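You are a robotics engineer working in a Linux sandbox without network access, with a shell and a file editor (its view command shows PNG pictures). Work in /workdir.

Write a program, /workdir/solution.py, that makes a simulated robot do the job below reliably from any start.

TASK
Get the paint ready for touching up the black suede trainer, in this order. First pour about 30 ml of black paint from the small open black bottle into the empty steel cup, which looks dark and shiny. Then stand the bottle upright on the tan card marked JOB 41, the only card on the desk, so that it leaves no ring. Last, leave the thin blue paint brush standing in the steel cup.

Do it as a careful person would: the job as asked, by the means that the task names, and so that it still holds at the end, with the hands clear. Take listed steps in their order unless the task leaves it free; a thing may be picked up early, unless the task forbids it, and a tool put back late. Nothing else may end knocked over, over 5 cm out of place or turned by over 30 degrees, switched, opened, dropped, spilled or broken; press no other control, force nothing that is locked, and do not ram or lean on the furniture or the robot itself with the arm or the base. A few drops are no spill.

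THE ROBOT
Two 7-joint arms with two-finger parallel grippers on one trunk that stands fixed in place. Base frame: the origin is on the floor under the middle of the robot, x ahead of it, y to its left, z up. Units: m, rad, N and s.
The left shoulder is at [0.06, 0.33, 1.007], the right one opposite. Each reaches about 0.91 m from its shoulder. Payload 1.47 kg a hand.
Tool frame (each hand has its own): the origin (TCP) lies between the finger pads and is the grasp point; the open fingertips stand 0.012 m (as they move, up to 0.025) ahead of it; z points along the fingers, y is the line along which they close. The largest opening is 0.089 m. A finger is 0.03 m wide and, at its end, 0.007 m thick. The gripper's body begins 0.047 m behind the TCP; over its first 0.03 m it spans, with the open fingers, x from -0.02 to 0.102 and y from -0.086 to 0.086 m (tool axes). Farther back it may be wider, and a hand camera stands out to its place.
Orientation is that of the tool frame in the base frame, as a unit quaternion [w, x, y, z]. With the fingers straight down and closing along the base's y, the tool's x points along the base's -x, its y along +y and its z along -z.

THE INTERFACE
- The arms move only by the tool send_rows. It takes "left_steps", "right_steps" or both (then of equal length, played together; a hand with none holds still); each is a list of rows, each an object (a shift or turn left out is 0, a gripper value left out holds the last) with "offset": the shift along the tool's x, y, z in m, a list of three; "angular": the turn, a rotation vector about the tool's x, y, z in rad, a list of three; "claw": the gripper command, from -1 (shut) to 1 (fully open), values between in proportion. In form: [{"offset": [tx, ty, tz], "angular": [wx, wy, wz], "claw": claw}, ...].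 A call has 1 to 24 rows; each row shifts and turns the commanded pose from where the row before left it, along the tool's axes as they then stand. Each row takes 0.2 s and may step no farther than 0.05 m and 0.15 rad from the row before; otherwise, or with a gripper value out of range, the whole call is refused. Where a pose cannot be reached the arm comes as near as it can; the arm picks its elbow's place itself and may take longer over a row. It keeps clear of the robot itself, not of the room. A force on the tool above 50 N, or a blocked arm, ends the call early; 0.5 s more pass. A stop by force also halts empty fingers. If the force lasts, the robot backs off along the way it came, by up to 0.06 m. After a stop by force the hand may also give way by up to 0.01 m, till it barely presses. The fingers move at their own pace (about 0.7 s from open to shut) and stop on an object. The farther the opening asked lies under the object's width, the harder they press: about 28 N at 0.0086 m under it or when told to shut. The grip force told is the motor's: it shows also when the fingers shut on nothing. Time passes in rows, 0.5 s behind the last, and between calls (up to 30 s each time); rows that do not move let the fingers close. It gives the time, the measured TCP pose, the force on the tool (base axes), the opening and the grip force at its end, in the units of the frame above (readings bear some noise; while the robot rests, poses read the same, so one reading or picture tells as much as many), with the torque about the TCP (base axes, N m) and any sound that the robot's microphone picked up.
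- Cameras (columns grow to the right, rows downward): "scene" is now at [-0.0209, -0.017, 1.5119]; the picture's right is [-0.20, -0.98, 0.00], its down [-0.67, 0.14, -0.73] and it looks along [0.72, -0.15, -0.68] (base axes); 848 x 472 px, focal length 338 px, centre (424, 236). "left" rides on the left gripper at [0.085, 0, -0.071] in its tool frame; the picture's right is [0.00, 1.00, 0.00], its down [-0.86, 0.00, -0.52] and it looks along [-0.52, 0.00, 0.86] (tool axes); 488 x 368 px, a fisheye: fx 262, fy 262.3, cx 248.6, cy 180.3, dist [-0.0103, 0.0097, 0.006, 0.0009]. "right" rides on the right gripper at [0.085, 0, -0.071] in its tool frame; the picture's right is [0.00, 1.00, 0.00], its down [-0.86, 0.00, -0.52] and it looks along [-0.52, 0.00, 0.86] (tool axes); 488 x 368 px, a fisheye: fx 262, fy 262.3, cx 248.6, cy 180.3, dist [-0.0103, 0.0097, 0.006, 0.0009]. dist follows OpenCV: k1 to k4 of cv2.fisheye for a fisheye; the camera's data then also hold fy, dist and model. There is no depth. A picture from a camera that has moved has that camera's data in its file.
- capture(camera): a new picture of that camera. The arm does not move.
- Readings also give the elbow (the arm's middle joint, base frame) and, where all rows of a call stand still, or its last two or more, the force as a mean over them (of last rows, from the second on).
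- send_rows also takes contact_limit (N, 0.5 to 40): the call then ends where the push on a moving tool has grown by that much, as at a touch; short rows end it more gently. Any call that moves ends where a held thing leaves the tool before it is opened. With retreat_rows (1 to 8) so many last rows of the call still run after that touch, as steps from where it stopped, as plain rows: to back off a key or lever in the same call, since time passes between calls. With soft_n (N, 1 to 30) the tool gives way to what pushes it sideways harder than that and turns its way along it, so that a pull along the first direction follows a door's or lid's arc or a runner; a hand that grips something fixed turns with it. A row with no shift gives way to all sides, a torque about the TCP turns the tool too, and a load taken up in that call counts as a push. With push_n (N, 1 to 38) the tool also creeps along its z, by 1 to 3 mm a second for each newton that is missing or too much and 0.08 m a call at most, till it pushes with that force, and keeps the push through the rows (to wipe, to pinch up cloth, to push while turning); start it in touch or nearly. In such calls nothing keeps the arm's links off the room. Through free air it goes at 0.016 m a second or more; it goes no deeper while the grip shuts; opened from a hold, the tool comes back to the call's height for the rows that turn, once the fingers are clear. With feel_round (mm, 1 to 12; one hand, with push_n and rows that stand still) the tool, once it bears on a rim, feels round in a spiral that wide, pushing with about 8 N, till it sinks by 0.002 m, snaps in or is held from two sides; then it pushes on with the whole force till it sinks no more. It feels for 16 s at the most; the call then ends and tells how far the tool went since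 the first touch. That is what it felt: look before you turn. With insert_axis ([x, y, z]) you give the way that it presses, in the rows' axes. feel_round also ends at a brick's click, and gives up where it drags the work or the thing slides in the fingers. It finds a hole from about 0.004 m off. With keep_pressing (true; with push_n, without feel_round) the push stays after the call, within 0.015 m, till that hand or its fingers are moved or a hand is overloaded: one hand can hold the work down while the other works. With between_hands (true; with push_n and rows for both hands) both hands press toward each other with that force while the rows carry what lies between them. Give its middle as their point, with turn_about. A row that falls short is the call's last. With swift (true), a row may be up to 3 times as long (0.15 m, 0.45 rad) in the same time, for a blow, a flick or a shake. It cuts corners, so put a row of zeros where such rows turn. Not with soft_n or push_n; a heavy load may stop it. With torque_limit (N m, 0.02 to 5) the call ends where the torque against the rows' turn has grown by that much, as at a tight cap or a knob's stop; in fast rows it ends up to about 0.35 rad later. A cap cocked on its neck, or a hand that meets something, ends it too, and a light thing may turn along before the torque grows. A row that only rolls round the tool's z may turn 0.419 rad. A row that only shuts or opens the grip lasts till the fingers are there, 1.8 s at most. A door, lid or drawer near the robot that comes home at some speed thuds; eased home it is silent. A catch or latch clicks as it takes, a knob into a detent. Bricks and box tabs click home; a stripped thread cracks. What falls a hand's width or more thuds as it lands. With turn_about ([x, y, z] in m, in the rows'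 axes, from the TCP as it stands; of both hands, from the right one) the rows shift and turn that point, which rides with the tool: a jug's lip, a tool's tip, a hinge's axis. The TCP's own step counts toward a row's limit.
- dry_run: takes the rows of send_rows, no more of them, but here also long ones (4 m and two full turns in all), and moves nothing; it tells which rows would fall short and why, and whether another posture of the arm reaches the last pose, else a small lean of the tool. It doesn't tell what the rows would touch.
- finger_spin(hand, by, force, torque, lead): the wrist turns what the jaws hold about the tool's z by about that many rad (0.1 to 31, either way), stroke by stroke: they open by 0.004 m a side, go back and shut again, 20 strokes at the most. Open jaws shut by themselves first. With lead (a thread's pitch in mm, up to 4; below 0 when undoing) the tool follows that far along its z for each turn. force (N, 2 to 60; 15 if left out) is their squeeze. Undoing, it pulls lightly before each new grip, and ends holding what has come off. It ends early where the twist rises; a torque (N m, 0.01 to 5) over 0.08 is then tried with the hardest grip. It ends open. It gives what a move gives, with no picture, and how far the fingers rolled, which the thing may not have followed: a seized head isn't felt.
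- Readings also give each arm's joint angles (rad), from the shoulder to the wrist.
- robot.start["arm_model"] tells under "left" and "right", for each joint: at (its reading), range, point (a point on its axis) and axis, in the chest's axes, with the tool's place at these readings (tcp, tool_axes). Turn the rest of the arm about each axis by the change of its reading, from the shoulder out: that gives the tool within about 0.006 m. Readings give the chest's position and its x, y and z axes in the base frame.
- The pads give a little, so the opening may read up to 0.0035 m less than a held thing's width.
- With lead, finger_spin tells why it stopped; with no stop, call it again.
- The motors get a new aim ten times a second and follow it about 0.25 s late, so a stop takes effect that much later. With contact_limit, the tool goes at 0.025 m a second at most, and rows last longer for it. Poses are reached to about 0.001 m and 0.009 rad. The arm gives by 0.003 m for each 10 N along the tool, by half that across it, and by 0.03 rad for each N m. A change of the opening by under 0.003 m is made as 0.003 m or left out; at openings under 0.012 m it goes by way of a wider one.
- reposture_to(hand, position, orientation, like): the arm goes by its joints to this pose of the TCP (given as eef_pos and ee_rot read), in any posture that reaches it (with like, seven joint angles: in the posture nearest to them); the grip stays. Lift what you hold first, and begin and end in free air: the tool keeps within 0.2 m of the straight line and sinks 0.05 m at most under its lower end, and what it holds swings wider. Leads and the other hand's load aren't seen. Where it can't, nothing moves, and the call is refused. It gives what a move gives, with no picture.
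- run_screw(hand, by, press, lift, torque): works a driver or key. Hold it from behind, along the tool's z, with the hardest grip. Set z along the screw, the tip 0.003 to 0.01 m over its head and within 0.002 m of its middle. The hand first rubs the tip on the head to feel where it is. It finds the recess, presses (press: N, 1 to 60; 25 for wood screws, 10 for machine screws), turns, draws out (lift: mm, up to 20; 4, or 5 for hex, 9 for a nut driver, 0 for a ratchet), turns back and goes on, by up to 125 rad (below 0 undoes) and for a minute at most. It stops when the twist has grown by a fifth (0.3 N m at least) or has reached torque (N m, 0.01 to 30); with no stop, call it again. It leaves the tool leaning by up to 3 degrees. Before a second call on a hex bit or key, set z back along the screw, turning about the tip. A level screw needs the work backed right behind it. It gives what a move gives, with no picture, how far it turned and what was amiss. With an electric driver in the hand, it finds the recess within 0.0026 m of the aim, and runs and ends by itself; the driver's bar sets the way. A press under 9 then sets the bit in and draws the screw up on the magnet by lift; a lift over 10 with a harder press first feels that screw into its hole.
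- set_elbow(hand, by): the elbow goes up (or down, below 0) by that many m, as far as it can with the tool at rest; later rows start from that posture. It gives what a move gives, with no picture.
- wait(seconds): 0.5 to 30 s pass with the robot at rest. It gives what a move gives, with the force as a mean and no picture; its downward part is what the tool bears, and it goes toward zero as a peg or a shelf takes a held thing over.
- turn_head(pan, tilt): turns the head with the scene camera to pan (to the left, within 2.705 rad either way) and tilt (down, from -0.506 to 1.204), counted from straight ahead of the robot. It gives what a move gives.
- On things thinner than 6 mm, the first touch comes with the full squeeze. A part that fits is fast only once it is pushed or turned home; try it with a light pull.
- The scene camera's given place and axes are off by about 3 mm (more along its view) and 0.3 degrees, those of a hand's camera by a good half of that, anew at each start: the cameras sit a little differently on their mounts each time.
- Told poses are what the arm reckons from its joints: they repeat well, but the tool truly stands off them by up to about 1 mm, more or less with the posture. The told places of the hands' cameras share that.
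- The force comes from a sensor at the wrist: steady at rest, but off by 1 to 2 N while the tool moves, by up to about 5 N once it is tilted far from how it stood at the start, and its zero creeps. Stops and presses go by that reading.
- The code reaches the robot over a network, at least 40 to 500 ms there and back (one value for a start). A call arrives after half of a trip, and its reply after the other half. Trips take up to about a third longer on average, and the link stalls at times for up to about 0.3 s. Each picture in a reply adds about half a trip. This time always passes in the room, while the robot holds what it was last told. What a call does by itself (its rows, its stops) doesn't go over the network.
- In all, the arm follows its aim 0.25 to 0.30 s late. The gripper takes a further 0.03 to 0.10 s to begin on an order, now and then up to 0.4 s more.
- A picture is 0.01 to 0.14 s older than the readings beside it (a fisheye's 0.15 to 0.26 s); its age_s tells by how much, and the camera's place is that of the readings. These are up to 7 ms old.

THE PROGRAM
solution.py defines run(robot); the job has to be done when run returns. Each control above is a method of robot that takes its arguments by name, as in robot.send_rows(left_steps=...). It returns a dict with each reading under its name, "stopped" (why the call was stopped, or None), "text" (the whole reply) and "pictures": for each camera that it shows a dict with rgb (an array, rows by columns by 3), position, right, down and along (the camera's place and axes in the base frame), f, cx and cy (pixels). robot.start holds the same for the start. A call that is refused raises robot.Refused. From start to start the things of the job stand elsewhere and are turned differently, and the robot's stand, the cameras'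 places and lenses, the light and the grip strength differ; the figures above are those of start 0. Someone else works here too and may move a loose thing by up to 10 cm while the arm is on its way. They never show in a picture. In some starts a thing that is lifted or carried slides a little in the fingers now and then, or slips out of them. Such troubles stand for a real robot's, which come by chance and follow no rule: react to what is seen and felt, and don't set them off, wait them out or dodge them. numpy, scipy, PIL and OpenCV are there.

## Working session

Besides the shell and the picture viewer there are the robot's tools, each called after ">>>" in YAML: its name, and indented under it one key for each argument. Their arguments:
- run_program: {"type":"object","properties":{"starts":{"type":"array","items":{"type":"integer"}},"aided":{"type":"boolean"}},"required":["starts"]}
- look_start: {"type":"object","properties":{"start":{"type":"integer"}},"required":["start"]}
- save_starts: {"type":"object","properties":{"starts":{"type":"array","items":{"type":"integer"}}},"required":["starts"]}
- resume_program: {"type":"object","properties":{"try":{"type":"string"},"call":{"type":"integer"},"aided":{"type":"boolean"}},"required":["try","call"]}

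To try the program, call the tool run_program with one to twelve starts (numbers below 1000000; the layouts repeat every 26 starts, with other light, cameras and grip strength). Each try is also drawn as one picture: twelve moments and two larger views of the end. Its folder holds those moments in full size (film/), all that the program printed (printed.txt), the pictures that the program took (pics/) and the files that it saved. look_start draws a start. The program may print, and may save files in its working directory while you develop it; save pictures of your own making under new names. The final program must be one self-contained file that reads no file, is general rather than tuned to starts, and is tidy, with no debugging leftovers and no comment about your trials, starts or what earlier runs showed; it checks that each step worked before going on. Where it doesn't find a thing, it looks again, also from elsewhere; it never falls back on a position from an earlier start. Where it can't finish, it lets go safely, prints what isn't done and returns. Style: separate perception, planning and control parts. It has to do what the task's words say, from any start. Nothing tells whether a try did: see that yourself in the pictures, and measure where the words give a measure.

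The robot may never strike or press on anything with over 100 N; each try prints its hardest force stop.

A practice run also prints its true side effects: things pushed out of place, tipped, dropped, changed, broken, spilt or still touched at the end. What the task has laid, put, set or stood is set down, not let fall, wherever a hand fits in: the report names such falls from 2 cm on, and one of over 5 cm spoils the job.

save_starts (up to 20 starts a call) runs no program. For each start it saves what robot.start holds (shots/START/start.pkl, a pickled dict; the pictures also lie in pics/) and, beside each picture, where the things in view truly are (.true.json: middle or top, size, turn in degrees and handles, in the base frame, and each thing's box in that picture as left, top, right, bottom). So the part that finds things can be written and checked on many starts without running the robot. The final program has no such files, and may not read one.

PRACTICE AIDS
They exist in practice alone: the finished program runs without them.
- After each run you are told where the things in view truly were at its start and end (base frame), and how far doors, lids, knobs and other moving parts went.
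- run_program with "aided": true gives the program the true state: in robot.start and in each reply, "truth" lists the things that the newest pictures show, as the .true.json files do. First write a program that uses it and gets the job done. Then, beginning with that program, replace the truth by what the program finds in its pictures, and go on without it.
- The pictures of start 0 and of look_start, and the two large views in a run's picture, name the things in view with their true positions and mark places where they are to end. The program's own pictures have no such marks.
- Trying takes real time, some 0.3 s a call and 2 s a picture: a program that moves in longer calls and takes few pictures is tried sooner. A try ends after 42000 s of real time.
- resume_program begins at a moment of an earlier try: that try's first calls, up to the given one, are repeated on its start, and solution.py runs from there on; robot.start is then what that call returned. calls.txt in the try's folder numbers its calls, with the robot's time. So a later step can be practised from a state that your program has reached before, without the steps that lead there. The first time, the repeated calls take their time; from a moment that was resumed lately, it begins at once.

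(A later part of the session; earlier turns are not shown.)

```bash
cd /workdir && cat src/c_planning.py
```

```text
# ======================================================================================
# Planning
# ======================================================================================

LOOK_HEIGHT, OVER_CUP, CARRY_HEIGHT, TRANSIT_HEIGHT = 0.13, 0.16, 0.20, 0.28
BOTTLE_OPENING, BRUSH_OPENING = 0.070, 0.022
POUR_TILTS = np.radians(np.arange(20, 111, 5.0))
EASY_SWING = np.radians(55)
SWING_COSTS = {EASY_SWING: 0.0, np.radians(30): 0.5, np.radians(80): 0.4}


class Chain:
    """An arm's joints. The methods take batches of postures or poses."""
    FLIPPING = np.isin(np.arange(7), (1, 5))

    def __init__(self, model, chest):
        self.at = np.array(model["at"])
        self.low, self.high = np.array(model["range"]).T
        self.points = np.array(model["point"]) + chest
        self.axes = unit(model["axis"])
        self.tool = Pose(np.array(model["tcp"]) + chest, Rotation.from_matrix(np.transpose(model["tool_axes"])).as_matrix())
        self.shoulder = self.points[0]
        bends = np.linspace(self.low[3], 1.2, 50)[:, None] * np.eye(7)[3]
        self.low[3] = bends[np.linalg.norm(self.forward(bends)[2][:, 4] - self.shoulder, axis=1).argmax(), 3]

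    def forward(self, q):
        """The tool's place and axes, and a point and the axis of each joint."""
        R, shift = np.tile(np.eye(3), (len(q), 1, 1)), np.zeros((len(q), 3))
        points, axes = np.zeros((2, len(q), 7, 3))
        for j, (point, axis) in enumerate(zip(self.points, self.axes)):
            points[:, j], axes[:, j] = R @ point + shift, R @ axis
            R = R @ turn((q[:, j, None] - self.at[j]) * axis)
            shift = points[:, j] - R @ point
        return R @ self.tool.p + shift, R @ self.tool.R, points, axes

    def _off_swing(self, points, swing):
        """The normal of the plane in which the elbow lies when it has swung that far outward from straight up."""
        line = unit(points[:, 4] - self.shoulder)
        outward = np.sign(self.shoulder[1]) * unit(np.cross(UP, line))
        return np.cos(swing) * outward - np.sin(swing) * unit(UP - line * line[:, 2:])

    def approach(self, p, R, q, rounds, swing=None, low=None):
        """Least joint motion toward the poses, as the arm itself goes, or with the elbow at this swing.

        Gives the joints, the miss and the joints' points."""
        for _ in range(rounds):
            at, axes_now, points, axes = self.forward(q)
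            error = np.hstack([p - at, 0.3 * Rotation.from_matrix(R @ axes_now.swapaxes(1, 2)).as_rotvec()])
            moves = np.concatenate([np.cross(axes, at[:, None] - points), 0.3 * axes], 2)
            if swing is not None:
                upper, normal = points[:, 3] - self.shoulder, self._off_swing(points, swing)
                error = np.column_stack([error, -np.sum(upper * normal, 1)])
                moves = np.dstack([moves, np.sum(axes * np.cross(upper, normal)[:, None], 2) * (np.arange(7) < 3)])
            square = moves.swapaxes(1, 2) @ moves + 4e-4 * np.eye(error.shape[1])
            step = (moves @ np.linalg.solve(square, error[..., None]))[..., 0]
            step /= np.maximum(1, np.abs(step).max(1, keepdims=True) / 0.3)
            q = np.clip(q + step, (self.low if low is None else low) + 0.05, self.high - 0.05)
        return q, np.linalg.norm(error[:, :6], axis=1), points

    def easy_posture(self, p, R, swing=EASY_SWING):
        """Joints with the elbow out to the side, and with neither the shoulder nor the wrist flipped."""
        q = np.tile([-1.0, 1.1, 1.2, 1.8, -1.5, 1.1, 1.0], (len(p), 1))
        q[:, 0] += np.arctan2(*(p - self.shoulder).T[1::-1]) * self.axes[0, 2]
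        return self.approach(p, R, q, 30, swing, np.where(self.FLIPPING, 0.0, self.low))[0]

    def swung(self, joints, swing):
        """The joints after the elbow has gone to this swing, on the side where it is, with the tool at rest."""
        p, R, points, _ = self.forward(joints[None])
        side = np.sign(np.sum((points[:, 3] - self.shoulder) * self._off_swing(points, 0.0)))
        return self.approach(p, R, joints[None], 20, side * swing)[0][0]

    def elbow(self, joints):
        return self.forward(joints[None])[2][0, 3]

    def facing(self, point):
        return heading_of(point - self.shoulder)


def hand_spheres(opening):
    """Spheres (x, y, z, radius in tool axes) that fill the hand."""
    half, tip, span = opening / 2, fingertip_reach(opening), knuckle_span(opening)
    spheres = [(0.092, 0, -0.083, 0.025), (0.06, 0, -0.108, 0.018), (-0.04, 0, -0.1, 0.025), (0, 0, -0.19, 0.045)]
    spheres += product((-0.008, 0.013), (-0.033, 0, 0.033), (-0.067, -0.1, -0.14), [0.022])
    for side in (-1, 1):
        spheres += product((-0.01, 0, 0.01), [side * (half + 0.004)], tip - np.array([0.005, 0.018, 0.032]), [0.005])
        spheres += [(0, side * (half + 0.012), -0.024, 0.014), (0, side * (span - 0.012), -0.052, 0.013)]
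    return np.array(spheres, float)


def bottle_spheres(bottle):
    """Spheres that fill the bottle; the pose is that of its foot."""
    rings = [(0.004, BOTTLE_RADIUS), (0.026, BOTTLE_RADIUS), (BOTTLE_SHOULDER, BOTTLE_RADIUS), (BOTTLE_HEIGHT - 0.004, LIP_RADIUS)]
    centres = bottle.world(np.vstack([(radius - 0.004) * circle(12) + height * UP for height, radius in rings]))
    return np.column_stack([centres, np.full(len(centres), 0.004)])


def brush_spheres(brush):
    centres = brush.at(np.linspace(0, BRUSH_LENGTH, 16)[:, None])
    return np.column_stack([centres, np.full(len(centres), BRUSH_RADIUS)])


class Room:
    """Distances to what stands on the desk and to the things tracked as cylinders."""
    LOWEST = 0.03

    def __init__(self, desk):
        self.desk = desk
        self.standing = {}
        self.distances = None

    def _flatten(self, cells):
        if self.desk.height[cells].any():
            self.desk.height[cells], self.distances = 0, None

    def track(self, name, foot, radius, height):
        """Take a loose thing out of the map and follow it as a cylinder."""
        self.standing[name] = (foot, radius, height)
        self._flatten(np.linalg.norm(self.desk.grid[..., :2] - foot[:2], axis=2) < radius + 0.02)

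    def bare(self, card, brush):
        """Nothing stands where the card and the brush's handle lie open to view."""
        self._flatten(card.margin(self.desk.grid) > -0.012)
        self._flatten(np.linalg.norm(self.desk.grid[..., :2] - brush.at(BRUSH_GRIP)[:2], axis=2) < 0.025)

    def distance(self, points, ignoring):
        desk = self.desk
        if self.distances is None:
            heights = np.arange(desk.LAYERS) * desk.CELL
            solid = (desk.height[..., None] >= heights) & (desk.height[..., None] >= self.LOWEST)
            self.distances = (ndimage.distance_transform_edt(~solid) * desk.CELL).astype(np.float32)
        above = points[..., 2] - desk.z
        layers = np.clip(np.rint(above / desk.CELL), 0, desk.LAYERS - 1).astype(int)
        nearest = self.distances[(*desk.cells(points), layers)] + np.maximum(above - desk.LAYERS * desk.CELL, 0)
        for name, (foot, radius, height) in self.standing.items():
            if name not in ignoring:
                aside = np.linalg.norm(points[..., :2] - foot[:2], axis=-1) - radius
                nearest = np.minimum(nearest, np.hypot(np.maximum(aside, 0), np.maximum(above - height, 0)))
        return nearest


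@dataclass
class Option:
    """One way to do a step: the tool's waypoints and what speaks against it; once rated, the posture to begin in."""
    poses: list
    cost: float = 0.0
    detail: object = None
    score: float = -np.inf
    joints: np.ndarray = None


def fill_in(paths):
    """Places and axes along paths with equally many waypoints, indexed by step and path."""
    p = np.array([[pose.p for pose in path] for path in paths]).swapaxes(0, 1)
    R = np.array([[pose.R for pose in path] for path in paths]).swapaxes(0, 1)
    places, axes = [p[0]], [R[0]]
    for k in range(len(p) - 1):
        shift, twist = p[k + 1] - p[k], Rotation.from_matrix(R[k].swapaxes(1, 2) @ R[k + 1]).as_rotvec()
        steps = int(max(np.linalg.norm(shift, axis=1).max() / 0.02, np.linalg.norm(twist, axis=1).max() / 0.1)) + 1
        for share in np.arange(1, steps + 1) / steps:
            places.append(p[k] + share * shift)
            axes.append(R[k] @ turn(share * twist))
    return np.array(places), np.array(axes)


def follow(chain, room, places, axes, q):
    """Follow paths with the arm. Gives for each the worst miss, and the least of three margins:
    to a joint's end, to a flip of the shoulder or the wrist, and between the forearm and the room."""
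    margins = []
    for p, R in zip(places, axes):
        q, miss, points = chain.approach(p, R, q, 4)
        forearm = points[:, 3, None] + np.linspace(0, 1, 6)[:, None] * (points[:, 4] - points[:, 3])[:, None]
        margins.append([-miss, np.minimum(q - chain.low, chain.high - q).min(1), q[:, chain.FLIPPING].min(1),
                        room.distance(forearm, ()).min(1) - 0.06])
    hit, free, bent, clear = np.min(margins[1:], 0)
    return -hit, free, bent, clear


def ranked(options, chain, room, spheres, ignoring=(), start=None, joints=None):
    """The options that the arm can follow without touching anything, the best first.

    The tool comes from the pose start, if given; without joints the arm begins in an easy posture."""
    places, axes = fill_in([[start] + option.poses if start else option.poses for option in options])
    radii = spheres[:, 3]
    hand_clear = np.inf
    for p, R in zip(places[1:], axes[1:]):
        centres = p[:, None] + spheres[:, :3] @ R.swapaxes(1, 2)
        over_desk = (centres[..., 2] - radii)[:, radii > 0.01].min(1) - room.desk.z - 0.008
        hand_clear = np.minimum(hand_clear, np.minimum((room.distance(centres, ignoring) - radii).min(1), over_desk))
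    turns = Rotation.from_matrix((axes[:-1].swapaxes(2, 3) @ axes[1:]).reshape(-1, 3, 3)).magnitude()
    costs = 0.2 * turns.reshape(-1, len(options)).sum(0) + [option.cost for option in options]
    rated = []
    for swing, swing_cost in SWING_COSTS.items():
        if joints is None:
            first = chain.easy_posture(places[0], axes[0], swing)
        else:
            first = np.tile(chain.swung(joints, swing), (len(options), 1))
        miss, free, bent, clear = follow(chain, room, places, axes, first)
        clear = np.minimum(clear, hand_clear)
        scores = 3 * np.minimum(clear / 0.025, 1) + 2 * np.minimum(free / 0.5, 1) + 2 * np.clip(bent / 0.4 - 1, -2, 0)
        rated += [replace(options[k], score=scores[k] - costs[k] - swing_cost, joints=first[k])
                  for k in np.flatnonzero((miss < 0.002) & (free > 0.08) & (clear > -0.003))]
    return sorted(rated, key=lambda option: -option.score)


def fan(chain, point, widest, step=15):
    """Headings about the line from the shoulder to a point, each with the cost of its slant."""
    return [(chain.facing(point) + np.radians(off), 0.4 * (off / 60) ** 2) for off in range(-widest, widest + 1, step)]


def survey_poses(side, sweep):
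    """A zigzag of camera places over one half of the space in front; later sweeps lie elsewhere."""
    poses = []
    for step in range(9):
        R = aimed(0.0, np.radians(58 - step - 4 * sweep))
        eye = [0.36 + 0.05 * step, side * (0.24 + 0.11 * (step % 2) + (0, 0.1, -0.06)[sweep]) + 0.04, 1.18 + 0.01 * sweep]
        poses.append(Pose.holding(CAMERA_AT, eye, R))
    return poses


def rest_pose(side):
    return Pose(np.array([0.45, 0.56 * side, 1.06]), aimed(0.0, np.radians(55)))


def rest_options(chain, tool, desk):
    """Up from where the tool is, then out to the side."""
    back = -level(chain.facing(tool.p))
    return [Option([tool.raised_to(desk.z + height).shifted(by * back), rest_pose(np.sign(chain.shoulder[1]))], 5 * by)
            for height, by in product((0.18, 0.24, 0.3), (0.0, 0.05, 0.12))]


def look_options(chain, point, desk, bottle=None, brush=None):
    """Poses from which the hand's camera looks down on a point, past the bottle or brush that it holds."""
    options = []
    shorts = (0.12, 0.17, 0.22, 0.07) if bottle or brush else (0.05, 0.12, 0.0, 0.19)
    height = desk.z + CARRY_HEIGHT + (0.04 if brush else 0.0)
    for (heading, cost), (rank, short) in product(fan(chain, point, 40, 20), enumerate(shorts)):
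        for R in [bottle_at(bottle, point, heading).R] if bottle else [aimed(heading, pitch) for pitch in (0.9, 0.6)]:
            pose = Pose(at_height(point - short * level(heading), height), R)
            options.append(Option([pose] if bottle else [pose.raised_to(desk.z + TRANSIT_HEIGHT), pose], cost + 0.5 * rank))
    return options


# ---- The bottle ----

def in_hand(pitch, height):
    """The pose of the bottle's foot in the tool's axes, for a grip at this pitch and height."""
    R = aimed(0.0, pitch).T
    return Pose(-height * R @ UP, R)


def bottle_at(held, foot, heading):
    """The tool's pose that stands the held bottle upright there, the fingers along heading."""
    axis = held.R[:, 2]
    ahead = unit(UP - axis * axis[2])
    R = np.column_stack([level(heading), np.cross(UP, level(heading)), UP]) @ np.array([ahead, np.cross(axis, ahead), axis])
    return Pose.holding(held.p, foot, R)


def standing_at(held, foot, heading, steepest=np.pi):
    """As bottle_at, but with the bottle a little on its edge where the fingers would point too flat or steeply."""
    R = bottle_at(held, foot, heading).R
    pitch = -np.arcsin(R[2, 2])
    lean = np.clip(np.clip(pitch, np.radians(26), steepest) - pitch, -0.3, 0.3)
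    return Pose.holding(held.p, foot + BOTTLE_RADIUS * abs(np.sin(lean)) * UP, turn(lean * np.cross(UP, level(heading))) @ R)


def righted(tool, held):
    """The tool's pose, turned the shortest way until the held bottle is upright."""
    axis = tool.R @ held.R[:, 2]
    return Pose(tool.p, turn(np.arccos(np.clip(axis[2], -1, 1)) * unit(np.cross(axis, UP))) @ tool.R)


def bottle_pick_options(chain, foot, pitch_costs, height, shunned=()):
    """Straight down on the bottle from above, rather not at the shunned headings; the last waypoint is the grip."""
    options = []
    for (heading, cost), (pitch, pitch_cost) in product(fan(chain, foot, 75), pitch_costs.items()):
        grip = Pose(foot + height * UP, aimed(heading, pitch))
        cost += 3.0 * sum(abs(heading - other) < 0.4 for other in shunned)
        options.append(Option([grip.raised_to(foot[2] + TRANSIT_HEIGHT), grip], cost + pitch_cost))
    return options


def bottle_stand_options(chain, held, spot, leeway=np.zeros(3)):
    """Straight down on the spot, or up to the leeway to either side; the detail gives that pose for any grip."""
    options = []
    shares = (0, -0.5, 0.5, -1, 1) if leeway.any() else [0]
    slants = {np.pi: 0.0, np.radians(45): 2.5} if -held.R[2, 2] > np.sin(np.radians(50)) else {np.pi: 0.0}
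    for (heading, cost), share, (steepest, slant_cost) in product(fan(chain, spot, 70, 7), shares, slants.items()):
        standing = partial(standing_at, foot=spot + share * leeway, heading=heading, steepest=steepest)
        down = standing(held)
        options.append(Option([down.raised_to(spot[2] + CARRY_HEIGHT), down], cost + 0.8 * abs(share) + slant_cost, standing))
    return options


def free_spots(room, chains, avoiding):
    """Bare places well inside the desk's top that these arms reach with ease, the best first."""
    desk = room.desk
    spots = desk.grid[ndimage.distance_transform_edt(desk.top) * desk.CELL > 0.045]
    rough = ndimage.uniform_filter(desk.height, 13)[desk.cells(spots)]
    clear = room.distance(spots, ignoring=["bottle"])
    for point, radius in avoiding:
        clear = np.minimum(clear, np.linalg.norm(spots - point, axis=1) - radius)
    merit = np.minimum(clear, 0.085) - 2 * np.maximum(rough - 0.004, 0)
    for chain in chains:
        reach = np.linalg.norm(spots[:, :2] - chain.shoulder[:2], axis=1)
        merit -= 0.01 * reach + 0.4 * np.maximum(reach - 0.7, 0) + 0.4 * np.maximum(0.38 - reach, 0)
    merit[clear < BOTTLE_RADIUS + 0.008] = -np.inf
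    while np.isfinite(merit).any():
        best = spots[merit.argmax()]
        merit[np.linalg.norm(spots - best, axis=1) < 0.03] = -np.inf
        yield best


def gauge_options(chain, held, cup):
    """The upright bottle low beside the cup, so that the camera sees down the cup's far wall."""
    options = []
    for heading, cost in fan(chain, cup, 90):
        pose = bottle_at(held, cup - 0.07 * level(heading) + 0.058 * UP, heading)
        options.append(Option([pose.raised_to(cup[2] + OVER_CUP), pose], cost, heading))
    return options


def tilt_to_keep(ml):
    return float(np.interp(-ml, [-bottle_keeps(tilt) for tilt in POUR_TILTS], POUR_TILTS))


class Pour:
    """Tipping the held bottle over the cup, with the lip as low as the hand and the bottle allow."""
    SHORT = 0.002

    def __init__(self, held, cup, heading, toward):
        self.cup, self.heading, self.toward = cup, heading, toward
        self.upright = bottle_at(held, cup, heading).R
        self.lip = held.p + self.upright.T @ (BOTTLE_HEIGHT * UP + LIP_RADIUS * level(toward))
        spheres = np.vstack([hand_spheres(2 * BOTTLE_RADIUS), bottle_spheres(held)])
        around = (spheres[:, :3] - self.lip) @ self._axes(POUR_TILTS[:, None]).swapaxes(1, 2) - self.SHORT * level(toward)
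        reach = spheres[:, 3] + np.interp(POUR_TILTS, np.radians([30, 60]), [0.02, 0.01])[:, None]
        aside = np.maximum(np.linalg.norm(around[..., :2], axis=2) - CUP_RADIUS, 0)
        needed = np.where(aside < reach, np.sqrt(np.maximum(reach ** 2 - aside ** 2, 0)) - around[..., 2], 0)
        self.rises = ndimage.maximum_filter1d(needed.max(1), 3)

    def _axes(self, tilt):
        return turn(tilt * np.cross(UP, level(self.toward))) @ self.upright

    def at(self, tilt):
        rise = CUP_HEIGHT + np.interp(tilt, POUR_TILTS, self.rises)
        return Pose.holding(self.lip, self.cup + rise * UP - self.SHORT * level(self.toward), self._axes(tilt))

    def between(self, first, last):
        return [self.at(tilt) for tilt in np.linspace(first, last, int(abs(last - first) / 0.08) + 2)]


def pour_options(chain, held, cup, tilt):
    """Ways to tip the bottle that far, forward or to a side; the detail is the Pour."""
    options = []
    for (heading, cost), aside in product(fan(chain, cup, 90), np.radians(range(-90, 91, 15))):
        pour = Pour(held, cup, heading, heading + aside)
        fall = pour.rises[POUR_TILTS > np.radians(62)].mean()
        options.append(Option(pour.between(POUR_TILTS[0], tilt), 0.5 * cost + 50 * fall + 0.6 * abs(aside), pour))
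    return options


# ---- The brush ----

BRUSH_GRIP, BRUSH_HOVER, BRUSH_LEAN = 0.065, 0.17, np.radians(14)


def brush_grip(brush, lean, roll):
    """The fingertips about the lying brush's handle, the camera at its end."""
    R = aimed(heading_of(-brush.way), np.pi / 2 - lean) @ turn([roll, 0, 0])
    return Pose.holding(PINCH_AT, brush.at(BRUSH_GRIP), R)


def brush_at(held, tip, way, facing):
    """The tool's pose that gives the held brush this tip and way, the fingers as near along facing as can be."""
    def frame(first, second):
        second = unit(second - first * (second @ first))
        return np.column_stack([first, second, np.cross(first, second)])

    return Pose.holding(held.at(BRUSH_LENGTH), tip, frame(way, facing) @ frame(held.way, UP).T)


def brush_cup_options(chain, held, cup):
    """The held brush, leaning away from the hand, bristles first: high up, over the rim, inside, on the floor."""
    options = []
    for heading, cost in fan(chain, cup, 90):
        ahead = level(heading)
        down = -np.cos(BRUSH_LEAN) * UP - np.sin(BRUSH_LEAN) * ahead
        tips = [(CUP_HEIGHT + 0.025) * UP, (CUP_HEIGHT - 0.01) * UP - 0.002 * ahead, (CUP_FLOOR - 0.004) * UP - 0.009 * ahead]
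        poses = [brush_at(held, cup + tip, down, ahead) for tip in tips]
        options.append(Option([poses[0].raised_to(cup[2] + TRANSIT_HEIGHT)] + poses, cost))
    return options


def brush_pick_options(chain, brush, cup):
    """From above the brush down to its grip, up again and on into the cup; the detail is the grip's slant."""
    options = []
    for lean, roll in product(np.radians([-14, -7, 0, 7, 14]), np.radians([-4, 0, 4])):
        grip = brush_grip(brush, lean, roll)
        above = grip.raised_to(cup[2] + BRUSH_HOVER)
        poses = [above.raised_to(cup[2] + 0.24).shifted(-0.04 * level(chain.facing(grip.p))), above, grip, above]
        for onward in brush_cup_options(chain, brush.seen_from(grip), cup)[::2]:
            options.append(Option(poses + onward.poses, onward.cost + 3 * abs(lean) + 12 * abs(roll), (lean, roll)))
    return options


def brush_back_options(held, brush):
    """The held brush back to where it lay."""
    down = brush_at(held, brush.at(BRUSH_LENGTH), brush.way, -UP)
    return [Option([down.shifted(height * UP), down.shifted(0.1 * UP), down]) for height in (BRUSH_HOVER, 0.24)]
```

```bash
cd /workdir && sed -n 1,330p src/d_control.py
```

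```text
# ======================================================================================
# Control: one hand
# ======================================================================================

FREE, CARRY, GENTLE, POURING, FEELING = (0.04, 0.12), (0.022, 0.08), (0.01, 0.05), (0.004, 0.018), (0.0015, 0.02)


class Slipped(Trouble):
    """What a hand held has left it."""


class NoWay(Trouble):
    """No clear path was found for a move."""


def paced(poses, pace):
    """The path cut into calls, each a list of poses one row apart, eased at both ends.

    pace is the longest shift and turn of a row."""
    lengths = [max(np.linalg.norm(b.p - a.p) / pace[0], np.linalg.norm(a.turn_to(b)) / pace[1], 1e-6)
               for a, b in zip(poses, poses[1:])]
    marks = np.concatenate([[0], np.cumsum(lengths)])
    calls = int(np.ceil(marks[-1] / 20))
    rows = int(np.ceil(marks[-1] / calls)) + 3
    weights = np.minimum(np.minimum(np.arange(rows) + 1, rows - np.arange(rows)), 4)
    for call in range(calls):
        along = np.interp((call + np.cumsum(weights) / weights.sum()) * marks[-1] / calls, marks, np.arange(len(marks)))
        legs = np.minimum(along.astype(int), len(lengths) - 1)
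        yield [poses[leg].toward(poses[leg + 1], at - leg) for leg, at in zip(legs, along)]


def rows_between(poses):
    return [{"offset": a.local(b.p).tolist(), "angular": a.turn_to(b).tolist()} for a, b in zip(poses, poses[1:])]


class Hand:
    """One arm with its gripper and camera. Both hands share the newest readings."""

    def __init__(self, robot, name, readings):
        self.robot, self.name, self.readings = robot, name, readings
        self.chain = Chain(readings["arm_model"][name], np.array(readings["chest position"]))
        self.load_width = None

    def _reading(self, what):
        return np.array(self.readings[f"{self.name}_{what}"], float)

    @property
    def pose(self):
        return Pose(self._reading("eef_pos"), Rotation.from_quat(np.roll(self._reading("ee_rot"), -1)).as_matrix())

    @property
    def joints(self):
        return self._reading("joint angles")

    @property
    def width(self):
        return float(self._reading("gripper_width"))

    def _call(self, control, **arguments):
        try:
            reply = getattr(self.robot, control)(**arguments)
        except self.robot.Refused as refusal:
            raise Trouble(f"the robot refused {control}: {refusal}") from None
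        self.readings.update(reply)
        return reply

    def _send(self, rows, **options):
        return self._call("send_rows", **{f"{self.name}_steps": rows}, **options)["stopped"]

    def _check_load(self):
        if self.load_width is not None and self.width < 0.5 * self.load_width:
            self.load_width = None
            raise Slipped(f"the {self.name} hand lost what it held")

    def can_follow(self, poses):
        reply = self.robot.dry_run(**{f"{self.name}_steps": rows_between([self.pose] + poses)})
        return "every row is in reach" in reply

    def travel(self, poses, pace, touch=None):
        """Go through the poses; with touch (N), end at a contact and tell whether there was one."""
        for leg in paced([self.pose] + poses, pace):
            stopped = self._send(rows_between([self.pose] + leg), **({"contact_limit": touch} if touch else {}))
            if stopped and self.load_width is not None:
                self.wait(0.8)
            self._check_load()
            if stopped and touch:
                return True
            if stopped:
                raise Trouble(f"the {self.name} hand was stopped: {stopped}")
        if np.linalg.norm(self.pose.p - poses[-1].p) > 0.01:
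            raise Trouble(f"the {self.name} hand fell short of its aim")
        return False

    def rise(self, pose):
        """Go up to a pose; where the arm is too short for that, to one nearer to the shoulder."""
        back = -level(self.chain.facing(pose.p))
        ways = ([self.pose.toward(pose, 0.4), pose.shifted(by * back)] for by in (0.0, 0.06, 0.12, 0.2))
        self.travel(next(filter(self.can_follow, ways), [pose]), GENTLE)

    def reposture(self, pose):
        """Swing the empty hand through free air to a pose in an easy posture; where that is refused, go straight."""
        try:
            self._call("reposture_to", hand=self.name, position=pose.p.tolist(),
                       orientation=np.roll(Rotation.from_matrix(pose.R).as_quat(), 1).tolist(),
                       like=self.chain.easy_posture(pose.p[None], pose.R[None])[0].tolist())
        except Trouble:
            self.travel([pose], FREE)

    def swing_elbow(self, joints):
        """Bring the elbow to where it is with these joints, while the tool stays at rest."""
        rise = float(self.chain.elbow(joints)[2] - self.chain.elbow(self.joints)[2])
        if abs(rise) > 0.02:
            self._call("set_elbow", hand=self.name, by=rise)
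            self._check_load()

    def open_to(self, opening):
        self.load_width = None
        self._send([{"claw": min(2 * opening / FULL_OPENING - 1, 1.0)}])

    def grip(self, narrowest, widest):
        """Shut the fingers; tells whether they stopped on something that wide."""
        self._send([{"claw": -1.0}])
        self.load_width = self.width if narrowest < self.width < widest else None
        return self.load_width is not None

    def wait(self, seconds):
        self._call("wait", seconds=seconds)
        self._check_load()

    def look(self):
        return View(self._call("capture", camera=self.name)["pictures"][self.name], self.pose)

    def look_past_fingers(self, *others):
        return self.look().without(finger_parts(self.width) + list(others))


# ======================================================================================
# Control: the job
# ======================================================================================

TRIES = 4
GRIP_HEIGHT, FETCH_HEIGHT, HIGHEST_GRIP = 0.036, 0.044, 0.052
FETCH_PITCHES = {np.radians(pitch): abs(pitch - 44) / 20 for pitch in (33, 40, 47, 54)}
POUR_PITCHES = {np.radians(pitch): abs(pitch - 42) / 8 for pitch in (37, 42, 47)}
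SAFE_TILT, FULLEST_ML, DRAINING = np.radians(42), 70.0, 0.85


class Job:
    """What is known of the things, which hand holds what, and the steps that change that."""

    def __init__(self, robot):
        readings = dict(robot.start)
        self.hands = [Hand(robot, name, readings) for name in SIDES]
        self.desk = self.room = self.card = self.brush = self.bottle = self.cup = None
        self.lost, self.refuted = {"bottle", "cup", "card", "brush"}, []
        self.holder = self.held = self.gripped = self.pinched = None
        self.poured, self.left_at_most, self.wet = 0.0, FULLEST_ML, False

    # ---- Shared moves ----

    def spheres(self, hand, opening=None):
        """Spheres that fill the hand and what it holds."""
        spheres = hand_spheres(hand.width if opening is None else opening)
        if hand is not self.holder:
            return spheres
        return np.vstack([spheres, bottle_spheres(self.held) if self.held else brush_spheres(self.pinched)])

    def plan(self, hand, options, opening=None, ignoring=()):
        """The best option that the arm confirms it can follow; its elbow is made ready for it."""
        ignoring = [*ignoring, "bottle"] if self.held else ignoring
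        for joints in (hand.joints, None):
            for option in ranked(options, hand.chain, self.room, self.spheres(hand, opening), ignoring, hand.pose, joints)[:6]:
                hand.swing_elbow(option.joints)
                if hand.can_follow(option.poses):
                    return option
        raise NoWay(f"the {hand.name} hand has no clear way")

    def rest(self, hand):
        """Take the empty hand up and out of the way, into an easy posture."""
        home = rest_pose(SIDES[hand.name])
        if np.linalg.norm(hand.pose.p - home.p) > 0.02:
            try:
                hand.travel(self.plan(hand, rest_options(hand.chain, hand.pose, self.desk)).poses, FREE)
            except NoWay:
                hand.rise(hand.pose.raised_to(self.desk.z + TRANSIT_HEIGHT))
                hand.reposture(home)
        if hand.joints[Chain.FLIPPING].min() < 0:
            hand.reposture(home)

    def nearest_hand(self, *points):
        return min(self.hands, key=lambda hand: max(gap(hand.chain.shoulder, point) for point in points))

    def look_around_load(self, hand):
        return hand.look_past_fingers(*([bottle_outline(self.held)] if self.held else []))

    # ---- Finding things ----

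    def note_bottle(self, foot):
        self.bottle = foot
        self.room.track("bottle", foot, BOTTLE_RADIUS, BOTTLE_HEIGHT)

    def note_cup(self, foot):
        self.cup = foot
        self.room.track("cup", foot, CUP_RADIUS, CUP_HEIGHT)

    def likeliest(self, views, ring, least):
        """The foot under the best such ring, if can be at a place that no near look has ruled out; or None."""
        sightings = [(all(gap(centre, place) > 0.02 for place in self.refuted), score, centre)
                     for centre, score in search_ring(views, ring, self.desk) if score > least]
        return at_height(max(sightings, key=lambda sighting: sighting[:2])[2], self.desk.z) if sightings else None

    def survey(self):
        """Map the desk with both empty hands' cameras, from more places until no thing is missing."""
        views = []
        for sweep in range(3):
            for hand in self.hands:
                poses = survey_poses(SIDES[hand.name], sweep)
                hand.open_to(FULL_OPENING)
                hand.reposture(poses[0])
                views.append(hand.look_past_fingers())
                for pose in poses[1:]:
                    hand.travel([pose], FREE)
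                    views.append(hand.look_past_fingers())
                hand.travel([rest_pose(SIDES[hand.name])], FREE)
            self.desk = DeskMap(views)
            self.room = Room(self.desk)
            found = {"bottle": self.likeliest(views, MOUTH_EDGE, 0.45), "cup": self.likeliest(views, CUP_RIM, 0.35),
                     "card": find_card(views, self.desk), "brush": find_brush(views, self.desk.z + 0.01)}
            for name in [name for name in self.lost if found[name] is not None]:
                setattr(self, name, found[name])
                self.lost.remove(name)
            if not self.lost:
                self.note_bottle(self.bottle)
                self.note_cup(self.cup)
                self.room.bare(self.card, self.brush)
                return
        raise Trouble("not found: " + ", ".join(sorted(self.lost)))

    def sight(self, hand, name, near, find):
        """What find makes of a picture of the place, taken from somewhere else each time it makes nothing of it."""
        options = look_options(hand.chain, near, self.desk, self.held, self.pinched)
        for _ in range(TRIES):
            option = self.plan(hand, options)
            hand.travel(option.poses, CARRY if hand is self.holder else FREE)
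            found = find(self.look_around_load(hand))
            if found is not None:
                return found
            options = [other for other in options if gap(other.poses[-1].p, option.poses[-1].p) > 0.04]
        self.lost.add(name)
        self.refuted.append(near)
        raise Trouble(f"the {name} was not found")

    def sight_bottle(self, hand):
        self.note_bottle(self.sight(hand, "bottle", self.bottle, lambda view: find_ring(view, BOTTLE_MOUTH, self.desk, self.bottle)))

    def sight_cup(self, hand):
        self.note_cup(self.sight(hand, "cup", self.cup, lambda view: find_ring(view, CUP_RIM, self.desk, self.cup)))

    # ---- Moving the bottle ----

    def pick_bottle(self, hand, pitch_costs, height):
        """Take the bottle from above and lift it clear of the desk; after a miss, from another side."""
        hand.open_to(BOTTLE_OPENING)
        missed = []
        for _ in range(TRIES):
            options = bottle_pick_options(hand.chain, self.bottle, pitch_costs, height, missed)
            above, grip = self.plan(hand, options, ignoring=["bottle"]).poses
            hand.travel([above], FREE)
            hand.travel([grip.raised_to(self.desk.z + LOOK_HEIGHT)], CARRY)
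            foot = find_ring(hand.look_past_fingers(), BOTTLE_MOUTH, self.desk, self.bottle)
            if foot is None:
                hand.travel([above], FREE)
                self.sight_bottle(hand)
                continue
            self.note_bottle(foot)
            if gap(foot, grip.p) < 0.015:
                if self.grip_bottle(hand, Pose(foot + height * UP, grip.R)):
                    return
                missed.append(heading_of(grip.R[:, 2]))
            hand.travel([hand.pose.raised_to(above.p[2])], CARRY)
        self.lost.add("bottle")
        raise Trouble("the bottle could not be gripped")

    def grip_bottle(self, hand, grip):
        """Come down around the bottle, and if it is still there, grip and lift it; tells whether it did.

        Where the fingers meet something low beside it, they grip a little higher."""
        hand.travel([grip.raised_to(self.desk.z + LOOK_HEIGHT - 0.01)], GENTLE)
        if hand.travel([grip], GENTLE, touch=3.0):
            grip = grip.raised_to(hand.pose.p[2] + 0.005)
            if grip.p[2] > self.desk.z + HIGHEST_GRIP:
                return False
            hand.travel([grip], GENTLE)
        expected = Pose(hand.pose.local(self.bottle), hand.pose.R.T)
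        if refit_bottle(hand.look(), expected, np.inf) is None or not hand.grip(0.042, 0.052):
            hand.open_to(BOTTLE_OPENING)
            return False
        self.holder = hand
        self.held = self.gripped = refit_bottle(hand.look(), expected, np.inf) or expected
        hand.travel([grip.shifted(0.015 * UP)], FEELING)
        hand.travel([grip.raised_to(self.desk.z + CARRY_HEIGHT)], GENTLE)
        return True

    def check_grip(self, view=None):
        """See how the bottle sits in the fingers now; tells how far its mouth has slid since the last look."""
        before, self.held = self.held, refit_bottle(view or self.holder.look(), self.held) or self.held
        return mouth_shift(before, self.held)

    def plan_to_stand(self, spot, leeway=np.zeros(3)):
        return self.plan(self.holder, bottle_stand_options(self.holder.chain, self.held, spot, leeway))

    def lower_bottle(self, down):
        """Stand the bottle on what lies under it, by touch, and take the hand up."""
        hand = self.holder
        hand.travel([down.shifted(0.04 * UP)], GENTLE)
        if hand.travel([down.shifted(0.012 * UP)], GENTLE, touch=3.0):
            hand.travel([hand.pose.shifted(0.008 * UP)], GENTLE)
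        if not hand.travel([down.shifted(-0.015 * UP)], FEELING, touch=2.5) or hand.pose.p[2] > down.p[2] + 0.02:
            raise Trouble("the bottle did not come down on the desk")
        self.note_bottle(at_height(hand.pose.world(self.held.p), self.desk.z))
        hand.open_to(BOTTLE_OPENING)
        self.holder = self.held = None
        hand.travel([hand.pose.raised_to(self.desk.z + LOOK_HEIGHT)], GENTLE)

    def park_bottle(self, taker):
        """Stand the held bottle on a bare spot from which that hand can take it."""
        giver = self.holder
        rated = []
        for spot in islice(free_spots(self.room, [giver.chain, taker.chain], [(self.card.centre, 0.06)]), 8):
            putting = ranked(bottle_stand_options(giver.chain, self.held, spot), giver.chain, self.room,
```

```bash
cd /workdir && sed -n 331,640p src/d_control.py; cat dev/trace.py
```

```text
                             self.spheres(giver, BOTTLE_OPENING), ["bottle"], giver.pose)
            taking = ranked(bottle_pick_options(taker.chain, spot, POUR_PITCHES, GRIP_HEIGHT), taker.chain, self.room,
                            hand_spheres(BOTTLE_OPENING), ["bottle"])
            if putting and taking:
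                rated.append((min(putting[0].score, taking[0].score) - 0.15 * len(rated), spot))
        for _, spot in sorted(rated, key=lambda entry: -entry[0]):
            with suppress(NoWay):
                giver.travel(self.plan_to_stand(spot).poses[:1], CARRY)
                self.check_grip()
                above, down = self.plan_to_stand(spot).poses
                giver.travel([above], CARRY)
                return self.lower_bottle(down)
        raise Trouble("there is no free spot for the bottle")

    def set_bottle_aside(self):
        """Free the hand; a bottle that has been poured from goes on the card if can be, as it may leave a ring."""
        if self.wet and "card" not in self.lost:
            with suppress(NoWay):
                return self.stand_on_card()
        if self.held:
            self.park_bottle(self.nearest_hand(self.cup, self.card.centre))

    def pour_pitches(self, hand):
        """The grip's pitches from which this hand can both pour and reach the card, with their costs."""
        costs = {}
        for pitch, cost in POUR_PITCHES.items():
            held = in_hand(pitch, GRIP_HEIGHT)
            spheres = np.vstack([hand_spheres(2 * BOTTLE_RADIUS), bottle_spheres(held)])
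            steps = [(pour_options(hand.chain, held, self.cup, np.radians(98)), ["bottle", "cup"]),
                     (bottle_stand_options(hand.chain, held, self.card.centre, self.card.leeway()), ["bottle"])]
            bests = [ranked(options, hand.chain, self.room, spheres, ignoring) for options, ignoring in steps]
            costs[pitch] = cost - sum(0.5 * best[0].score if best else -3.0 for best in bests)
        return costs

    def hold_bottle(self):
        """Get the bottle into the hand that reaches the cup and the card, if need be by way of the other."""
        pourer = self.nearest_hand(self.cup, self.card.centre)
        other = next(hand for hand in self.hands if hand is not pourer)
        if self.holder is None and gap(pourer.chain.shoulder, self.bottle) > max(gap(other.chain.shoulder, self.bottle), 0.65):
            self.pick_bottle(other, FETCH_PITCHES, FETCH_HEIGHT)
        if self.holder is other:
            self.park_bottle(pourer)
        if self.holder is None:
            self.rest(other)
            self.pick_bottle(pourer, self.pour_pitches(pourer), GRIP_HEIGHT)
        return pourer

    # ---- Step 1: pouring ----

    def view_into_cup(self, shunned):
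        """A picture down the cup's far wall, and its heading, which is none of those shunned."""
        hand = self.holder
        option = self.plan(hand, [option for option in gauge_options(hand.chain, self.held, self.cup)
                                  if all(abs(option.detail - heading) > 0.2 for heading in shunned)])
        hand.travel(option.poses[:1], CARRY)
        hand.travel(option.poses[1:], GENTLE)
        hand.wait(1.5)
        view = hand.look()
        hand.travel(option.poses[:1], GENTLE)
        return view, option.detail

    def read_level(self, most):
        """The ml in the cup; a reading that does not fit what was poured needs a second one that agrees."""
        headings, readings = [], []
        for _ in range(TRIES):
            view, heading = self.view_into_cup(headings)
            self.check_grip(view)
            cup = find_ring(view, CUP_RIM, self.desk, self.cup, 0.03)
            if cup is None:
                self.sight_cup(self.holder)
                continue
            self.note_cup(cup)
            headings.append(heading)
            ml = paint_in_cup(view, cup) if self.wet else 0.0
            if ml is not None:
                if self.poured - 3 < ml < most + 3 or any(abs(ml - other) < 4 for other in readings):
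                    return ml
                readings.append(ml)
        raise Trouble("the paint's level in the cup does not show")

    def plan_pour(self, tilt):
        """The best way to tip the bottle that far, or else nearly; and how far that is."""
        hand = self.holder
        for reachable in tilt - np.radians([0, 4]):
            with suppress(NoWay):
                return self.plan(hand, pour_options(hand.chain, self.held, self.cup, reachable), ignoring=["cup"]).detail, reachable
        raise NoWay("there is no clear way to tip the bottle")

    def tip_bottle(self, tilt, wary):
        """Tip the bottle over the cup, let the paint run and tip it back; tells whether it did.

        If wary, it turns back before any paint flows where the cup or the grip has shifted."""
        hand = self.holder
        pour, tilt = self.plan_pour(tilt)
        hand.travel([pour.at(POUR_TILTS[0])], CARRY)
        hand.travel(pour.between(POUR_TILTS[0], SAFE_TILT), GENTLE)
        view = hand.look()
        held, cup = refit_bottle(view, self.held) or self.held, find_ring(view, CUP_RIM, self.desk, self.cup, 0.03)
        steady = np.linalg.norm(held.turn_to(self.held)) < 0.06 and cup is not None and gap(cup, self.cup) < 0.008
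        if steady or not wary:
            onset = max(min(tilt_to_keep(self.left_at_most) - 0.12, tilt), SAFE_TILT)
            self.wet, self.left_at_most = True, bottle_keeps(tilt)
            hand.travel(pour.between(SAFE_TILT, onset), GENTLE)
            hand.travel(pour.between(onset, tilt), POURING)
            hand.wait(4.0)
            hand.travel(pour.between(tilt, tilt - 0.25), GENTLE)
            hand.wait(1.5)
            hand.travel(pour.between(tilt - 0.25, SAFE_TILT), GENTLE)
        hand.travel(pour.between(SAFE_TILT, POUR_TILTS[0]), GENTLE)
        return steady or not wary

    def pour(self):
        """Pour in portions that stop short of the amount, reading the cup's level after each."""
        self.sight_cup(self.hold_bottle())
        most, regrips, halts = FULLEST_ML, 0, 0
        for rounds_left in range(3 * TRIES, -1, -1):
            before = self.held
            self.poured = most = self.read_level(most)
            missing = WANTED_ML - self.poured
            emptied = self.left_at_most < 1.0 or not rounds_left
            if missing < (5.0 if emptied else 2.0):
                print(f"About {self.poured:.0f} ml are in the cup.")
                return
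            if emptied:
                break
            if mouth_shift(self.gripped, self.held) > (0.022 if self.wet else 0.006) and regrips < 2:
                regrips += 1
                self.set_bottle_aside()
                self.sight_cup(self.hold_bottle())
                continue
            portion = missing / DRAINING if self.wet else missing
            if self.wet and mouth_shift(before, self.held) > 0.003:
                portion = max(portion - 4.0, 0.3 * portion)
            if self.tip_bottle(tilt_to_keep(self.left_at_most - portion), wary=halts < 2):
                most, halts = most + portion + 4.0, 0
            else:
                halts += 1
        raise Trouble(f"only {self.poured:.0f} ml are in the cup")

    # ---- Step 2: the card ----

    def stand_on_card(self):
        for _ in range(TRIES):
            hand = self.hold_bottle()
            near = self.card.centre
            self.card = self.sight(hand, "card", near, lambda view: find_card([view], self.desk, near))
            self.check_grip()
            option = self.plan_to_stand(self.card.centre, self.card.leeway())
            above, down = option.poses
            hand.travel([above], CARRY)
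            hand.travel([down.shifted(0.04 * UP)], GENTLE)
            view = hand.look()
            self.check_grip(view)
            down = option.detail(self.held)
            if (card_has_moved(view.without(finger_parts(hand.width) + [bottle_outline(self.held)]), self.card)
                    or not hand.can_follow([down, down.raised_to(self.desk.z + LOOK_HEIGHT)])):
                hand.travel([above], CARRY)
                continue
            self.lower_bottle(down)
            foot = find_ring(hand.look_past_fingers(), BOTTLE_MOUTH, self.desk, self.bottle)
            if foot is None:
                hand.travel([above], CARRY)
                self.sight_bottle(hand)
            else:
                self.note_bottle(foot)
            if self.card.margin(self.bottle) > BOTTLE_RADIUS:
                self.rest(hand)
                return
        raise Trouble("the bottle does not stand on the card")

    # ---- Step 3: the brush ----

    def pick_brush(self):
        """Take the brush with the hand that can best bring it on to the cup."""
        def rating(hand):
            options = ranked(brush_pick_options(hand.chain, self.brush, self.cup), hand.chain, self.room,
                             hand_spheres(BRUSH_OPENING), (), hand.pose, hand.joints)
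            return options[0].score if options else -np.inf

        hand = max(self.hands, key=rating)
        for _ in range(TRIES):
            self.brush = self.sight(hand, "brush", self.brush.at(BRUSH_LENGTH / 2), lambda view: find_brush([view], self.brush.butt[2]))
            option = self.plan(hand, brush_pick_options(hand.chain, self.brush, self.cup), BRUSH_OPENING)
            hand.travel(option.poses[:2], FREE)
            hand.open_to(0.04)
            blocked = hand.travel([option.poses[2].shifted(0.04 * UP)], GENTLE, touch=4.0)
            brush = None if blocked else refit_brush(hand.look_past_fingers(), self.brush)
            pinched = brush is not None and self.pinch_brush(hand, brush, brush_grip(brush, *option.detail))
            hand.travel([option.poses[1]], CARRY)
            if pinched:
                return
        self.lost.add("brush")
        raise Trouble("the brush could not be gripped")

    def pinch_brush(self, hand, brush, grip):
        """Feel for what the brush lies on, pinch its handle there and ease it up; tells whether it did."""
        hand.open_to(BRUSH_OPENING)
        hand.travel([grip.shifted(0.03 * UP), grip.shifted(0.012 * UP)], GENTLE, touch=3.0)
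        hand.travel([grip.shifted(-0.012 * UP)], FEELING, touch=1.5)
        hand.travel([hand.pose.shifted(0.0012 * UP)], FEELING)
        if not hand.grip(0.0015, 0.011):
            hand.open_to(BRUSH_OPENING)
            return False
        way = unit(brush.seen_from(grip).way * [1, 0, 1])
        self.holder, self.brush, self.pinched = hand, brush, Brush(PINCH_AT - BRUSH_GRIP * way, way)
        hand.travel([hand.pose.shifted(0.02 * UP)], GENTLE)
        return True

    def check_pinch(self):
        """See how the brush sits in the fingers now; tells how far its tip has swung since the last look."""
        before, self.pinched = self.pinched, pinched_brush(self.holder.look()) or self.pinched
        return abs(self.pinched.at(BRUSH_LENGTH)[2] - before.at(BRUSH_LENGTH)[2])

    def release_brush(self):
        hand = self.holder
        hand.open_to(0.03)
        self.holder = self.pinched = None
        hand.travel([hand.pose.shifted(0.06 * (0.3 * UP - hand.pose.R[:, 2]))], GENTLE)
        hand.travel([hand.pose.raised_to(self.desk.z + TRANSIT_HEIGHT)], CARRY)

    def lay_brush_back(self):
        poses = self.plan(self.holder, brush_back_options(self.pinched, self.brush)).poses
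        self.holder.travel(poses[:2], CARRY)
        self.holder.travel([poses[2].shifted(-0.012 * UP)], GENTLE, touch=2.0)
        self.release_brush()

    def stand_brush(self):
        def standing(view):
            cup = find_ring(view, CUP_RIM, self.desk, self.cup)
            return cup if cup is not None and brush_stands_in(view, cup) else None

        if self.holder is None:
            self.pick_brush()
        hand = self.holder
        self.check_pinch()
        self.sight_cup(hand)
        for _ in range(TRIES):
            poses = self.plan(hand, brush_cup_options(hand.chain, self.pinched, self.cup), ignoring=["cup"]).poses
            hand.travel(poses[:1], CARRY)
            hand.travel(poses[1:2], CARRY)
            if self.check_pinch() < 0.006:
                break
        hand.travel(poses[2:], GENTLE, touch=2.0)
        if hand.pose.world(self.pinched.at(BRUSH_LENGTH))[2] > self.desk.z + 0.03:
            raise Trouble("the brush did not go down into the cup")
        self.release_brush()
        hand.open_to(BOTTLE_OPENING)
        if standing(hand.look_past_fingers()) is None:
            self.sight(hand, "brush", self.cup - 0.05 * level(hand.chain.facing(self.cup)), standing)
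        self.rest(hand)

    # ---- Going on after trouble ----

    def withdraw(self):
        """Take the hands up into free air, a held bottle upright."""
        for hand in sorted(self.hands, key=lambda hand: hand is not self.holder) if self.desk else []:
            pose = hand.pose.raised_to(self.desk.z + TRANSIT_HEIGHT)
            hand.rise(righted(pose, self.held) if hand is self.holder and self.held else pose)

    def clear_hands(self):
        if self.held:
            self.set_bottle_aside()
        elif self.pinched:
            self.lay_brush_back()
        for hand in self.hands if self.desk else []:
            self.rest(hand)

    def goes_through(self, *actions):
        """Do the actions in turn; tells whether all went well."""
        try:
            for action in actions:
                action()
            return True
        except Trouble as trouble:
            print(f"Trouble: {trouble}.")
            if isinstance(trouble, Slipped):
                self.lost.add("bottle" if self.held else "brush")
                self.holder = self.held = self.pinched = None
            return False

    def attempt(self, step):
        """Do a step. After trouble try again as things are held, and then with free hands and a new survey."""
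        for failures in range(TRIES):
            actions = [self.withdraw] if failures else []
            if self.lost or failures > (1 if self.holder else 0):
                actions += [self.clear_hands, self.survey]
            if self.goes_through(*actions, step):
                return True
        return False


def run(robot):
    job = Job(robot)
    steps = {"pour the paint into the cup": job.pour,
             "stand the bottle on the card": job.stand_on_card,
             "stand the brush in the cup": job.stand_brush}
    for done, step in enumerate(steps.values()):
        if not job.attempt(step):
            if not any(job.goes_through(job.withdraw, job.clear_hands) for _ in range(2)):
                print("The hands could not be cleared safely.")
            print("Not done: " + "; ".join(list(steps)[done:]) + ".")
            return
    print("Done.")
# ---- development only ----
import pickle, traceback, json
LOG=open('log.txt','w')
def log(*a): print(*a,file=LOG,flush=True)
np.set_printoptions(precision=4,suppress=True,linewidth=200)
NV=[0]; TAG=['']
_call=Hand._call
def call(self,control,**k):
    r=_call(self,control,**k)
    if control!='capture':
        log(f"{r['time_s']:.1f} {self.name[0]} {control} p{self.pose.p} w{self.width:.4f} F{r.get(self.name+'_mean force') or r[self.name+'_wrist_force']} q{np.round(self.joints,2)}",r['stopped'] or '', *[v for k,v in r.items() if 'sound' in k or 'heard' in k])
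        if r['stopped'] and 'as was asked' not in r['stopped']: log('   TEXT',r['text'][:700])
    return r
Hand._call=call
_look=Hand.look
def look(self):
    v=_look(self); import inspect
    who=[f.function for f in inspect.stack()[1:5] if not f.function.startswith(('look_past','<')) and f.function!='look'][0]
    NV[0]+=1; t=self.readings.get('truth') or []
    log(f'  VIEW {NV[0]+2} {self.name} {who} {TAG[0]}',*[f"{x['name']}{x['centre']}t{x.get('tilt')}" for x in t if x['name'] in('black paint bottle','steel cup','paint brush') and who!='survey'])
    META.append(dict(n=NV[0]+2,hand=self.name,who=who,tag=TAG[0],width=self.width,truth=t,t=self.readings['time_s'],held=None if JOB[0].held is None else (JOB[0].held.p,JOB[0].held.R),cup=JOB[0].cup,z=JOB[0].desk and JOB[0].desk.z))
    return v
META=[]; JOB=[None]
Hand.look=look
_can=Hand.can_follow
def can(self,poses):
    ok=_can(self,poses)
    if not ok: log('  DRY no',self.robot.dry_run(**{f"{self.name}_steps": rows_between([self.pose] + poses)})['text'][:400])
    return ok
Hand.can_follow=can
def wrap(name,show):
    f=globals()[name]
    def g(*a,**k):
        r=f(*a,**k); log('  ',name,show(r,*a) if r is not None else None); return r
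    globals()[name]=g
wrap('find_ring',lambda r,*a:r); wrap('find_card',lambda r,*a:r); wrap('find_brush',lambda r,*a:r); wrap('refit_brush',lambda r,*a:r)
wrap('refit_bottle',lambda r,v,h,*a:((r.world(BOTTLE_HEIGHT*UP)*1000).round(1),'tilt',round(float(np.degrees(np.arccos(min(1,(v.tool.R@r.R)[2,2])))),1),v.tool.world(r.world(0.037*UP))))
wrap('paint_in_cup',lambda r,*a:r); wrap('card_has_moved',lambda r,*a:r)
wrap('pinched_brush',lambda r,*a:(r.butt,round(float(np.degrees(np.arcsin(r.way[2]))),1))); wrap('brush_stands_in',lambda r,*a:r)
wrap('ranked',lambda r,*a:(len(r),len(a[0]),round(float(r[0].score),2) if r else None))
_rl=Job.read_level
def rl(self,most):
    ml=_rl(self,most); log('GAUGE',round(ml,1),'most',round(most,1)); print('gauge',round(ml,1),'t',round(self.hands[0].readings['time_s'])); return ml
Job.read_level=rl
_tb=Job.tip_bottle
def tb(self,tilt,wary):
    log('DIP',round(np.degrees(tilt),1)); r=_tb(self,tilt,wary); print('dip',round(np.degrees(tilt),1),r); return r
Job.tip_bottle=tb
_init=Job.__init__
def init(self,robot): _init(self,robot); JOB[0]=self
Job.__init__=init
_ti=Trouble.__init__
def ti(self,*a): _ti(self,*a); log('TROUBLE',*a,[f.name for f in traceback.extract_stack()[-6:-1]])
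Trouble.__init__=ti
_run=run
def run(robot):
    try: _run(robot)
    finally:
        pickle.dump(META,open('meta.pkl','wb'))
        if JOB[0].desk: pickle.dump({k:(v.astype(np.float32) if getattr(v,'dtype',0)==float and v.ndim else v) for k,v in JOB[0].desk.__dict__.items()},open('desk.pkl','wb'))
```

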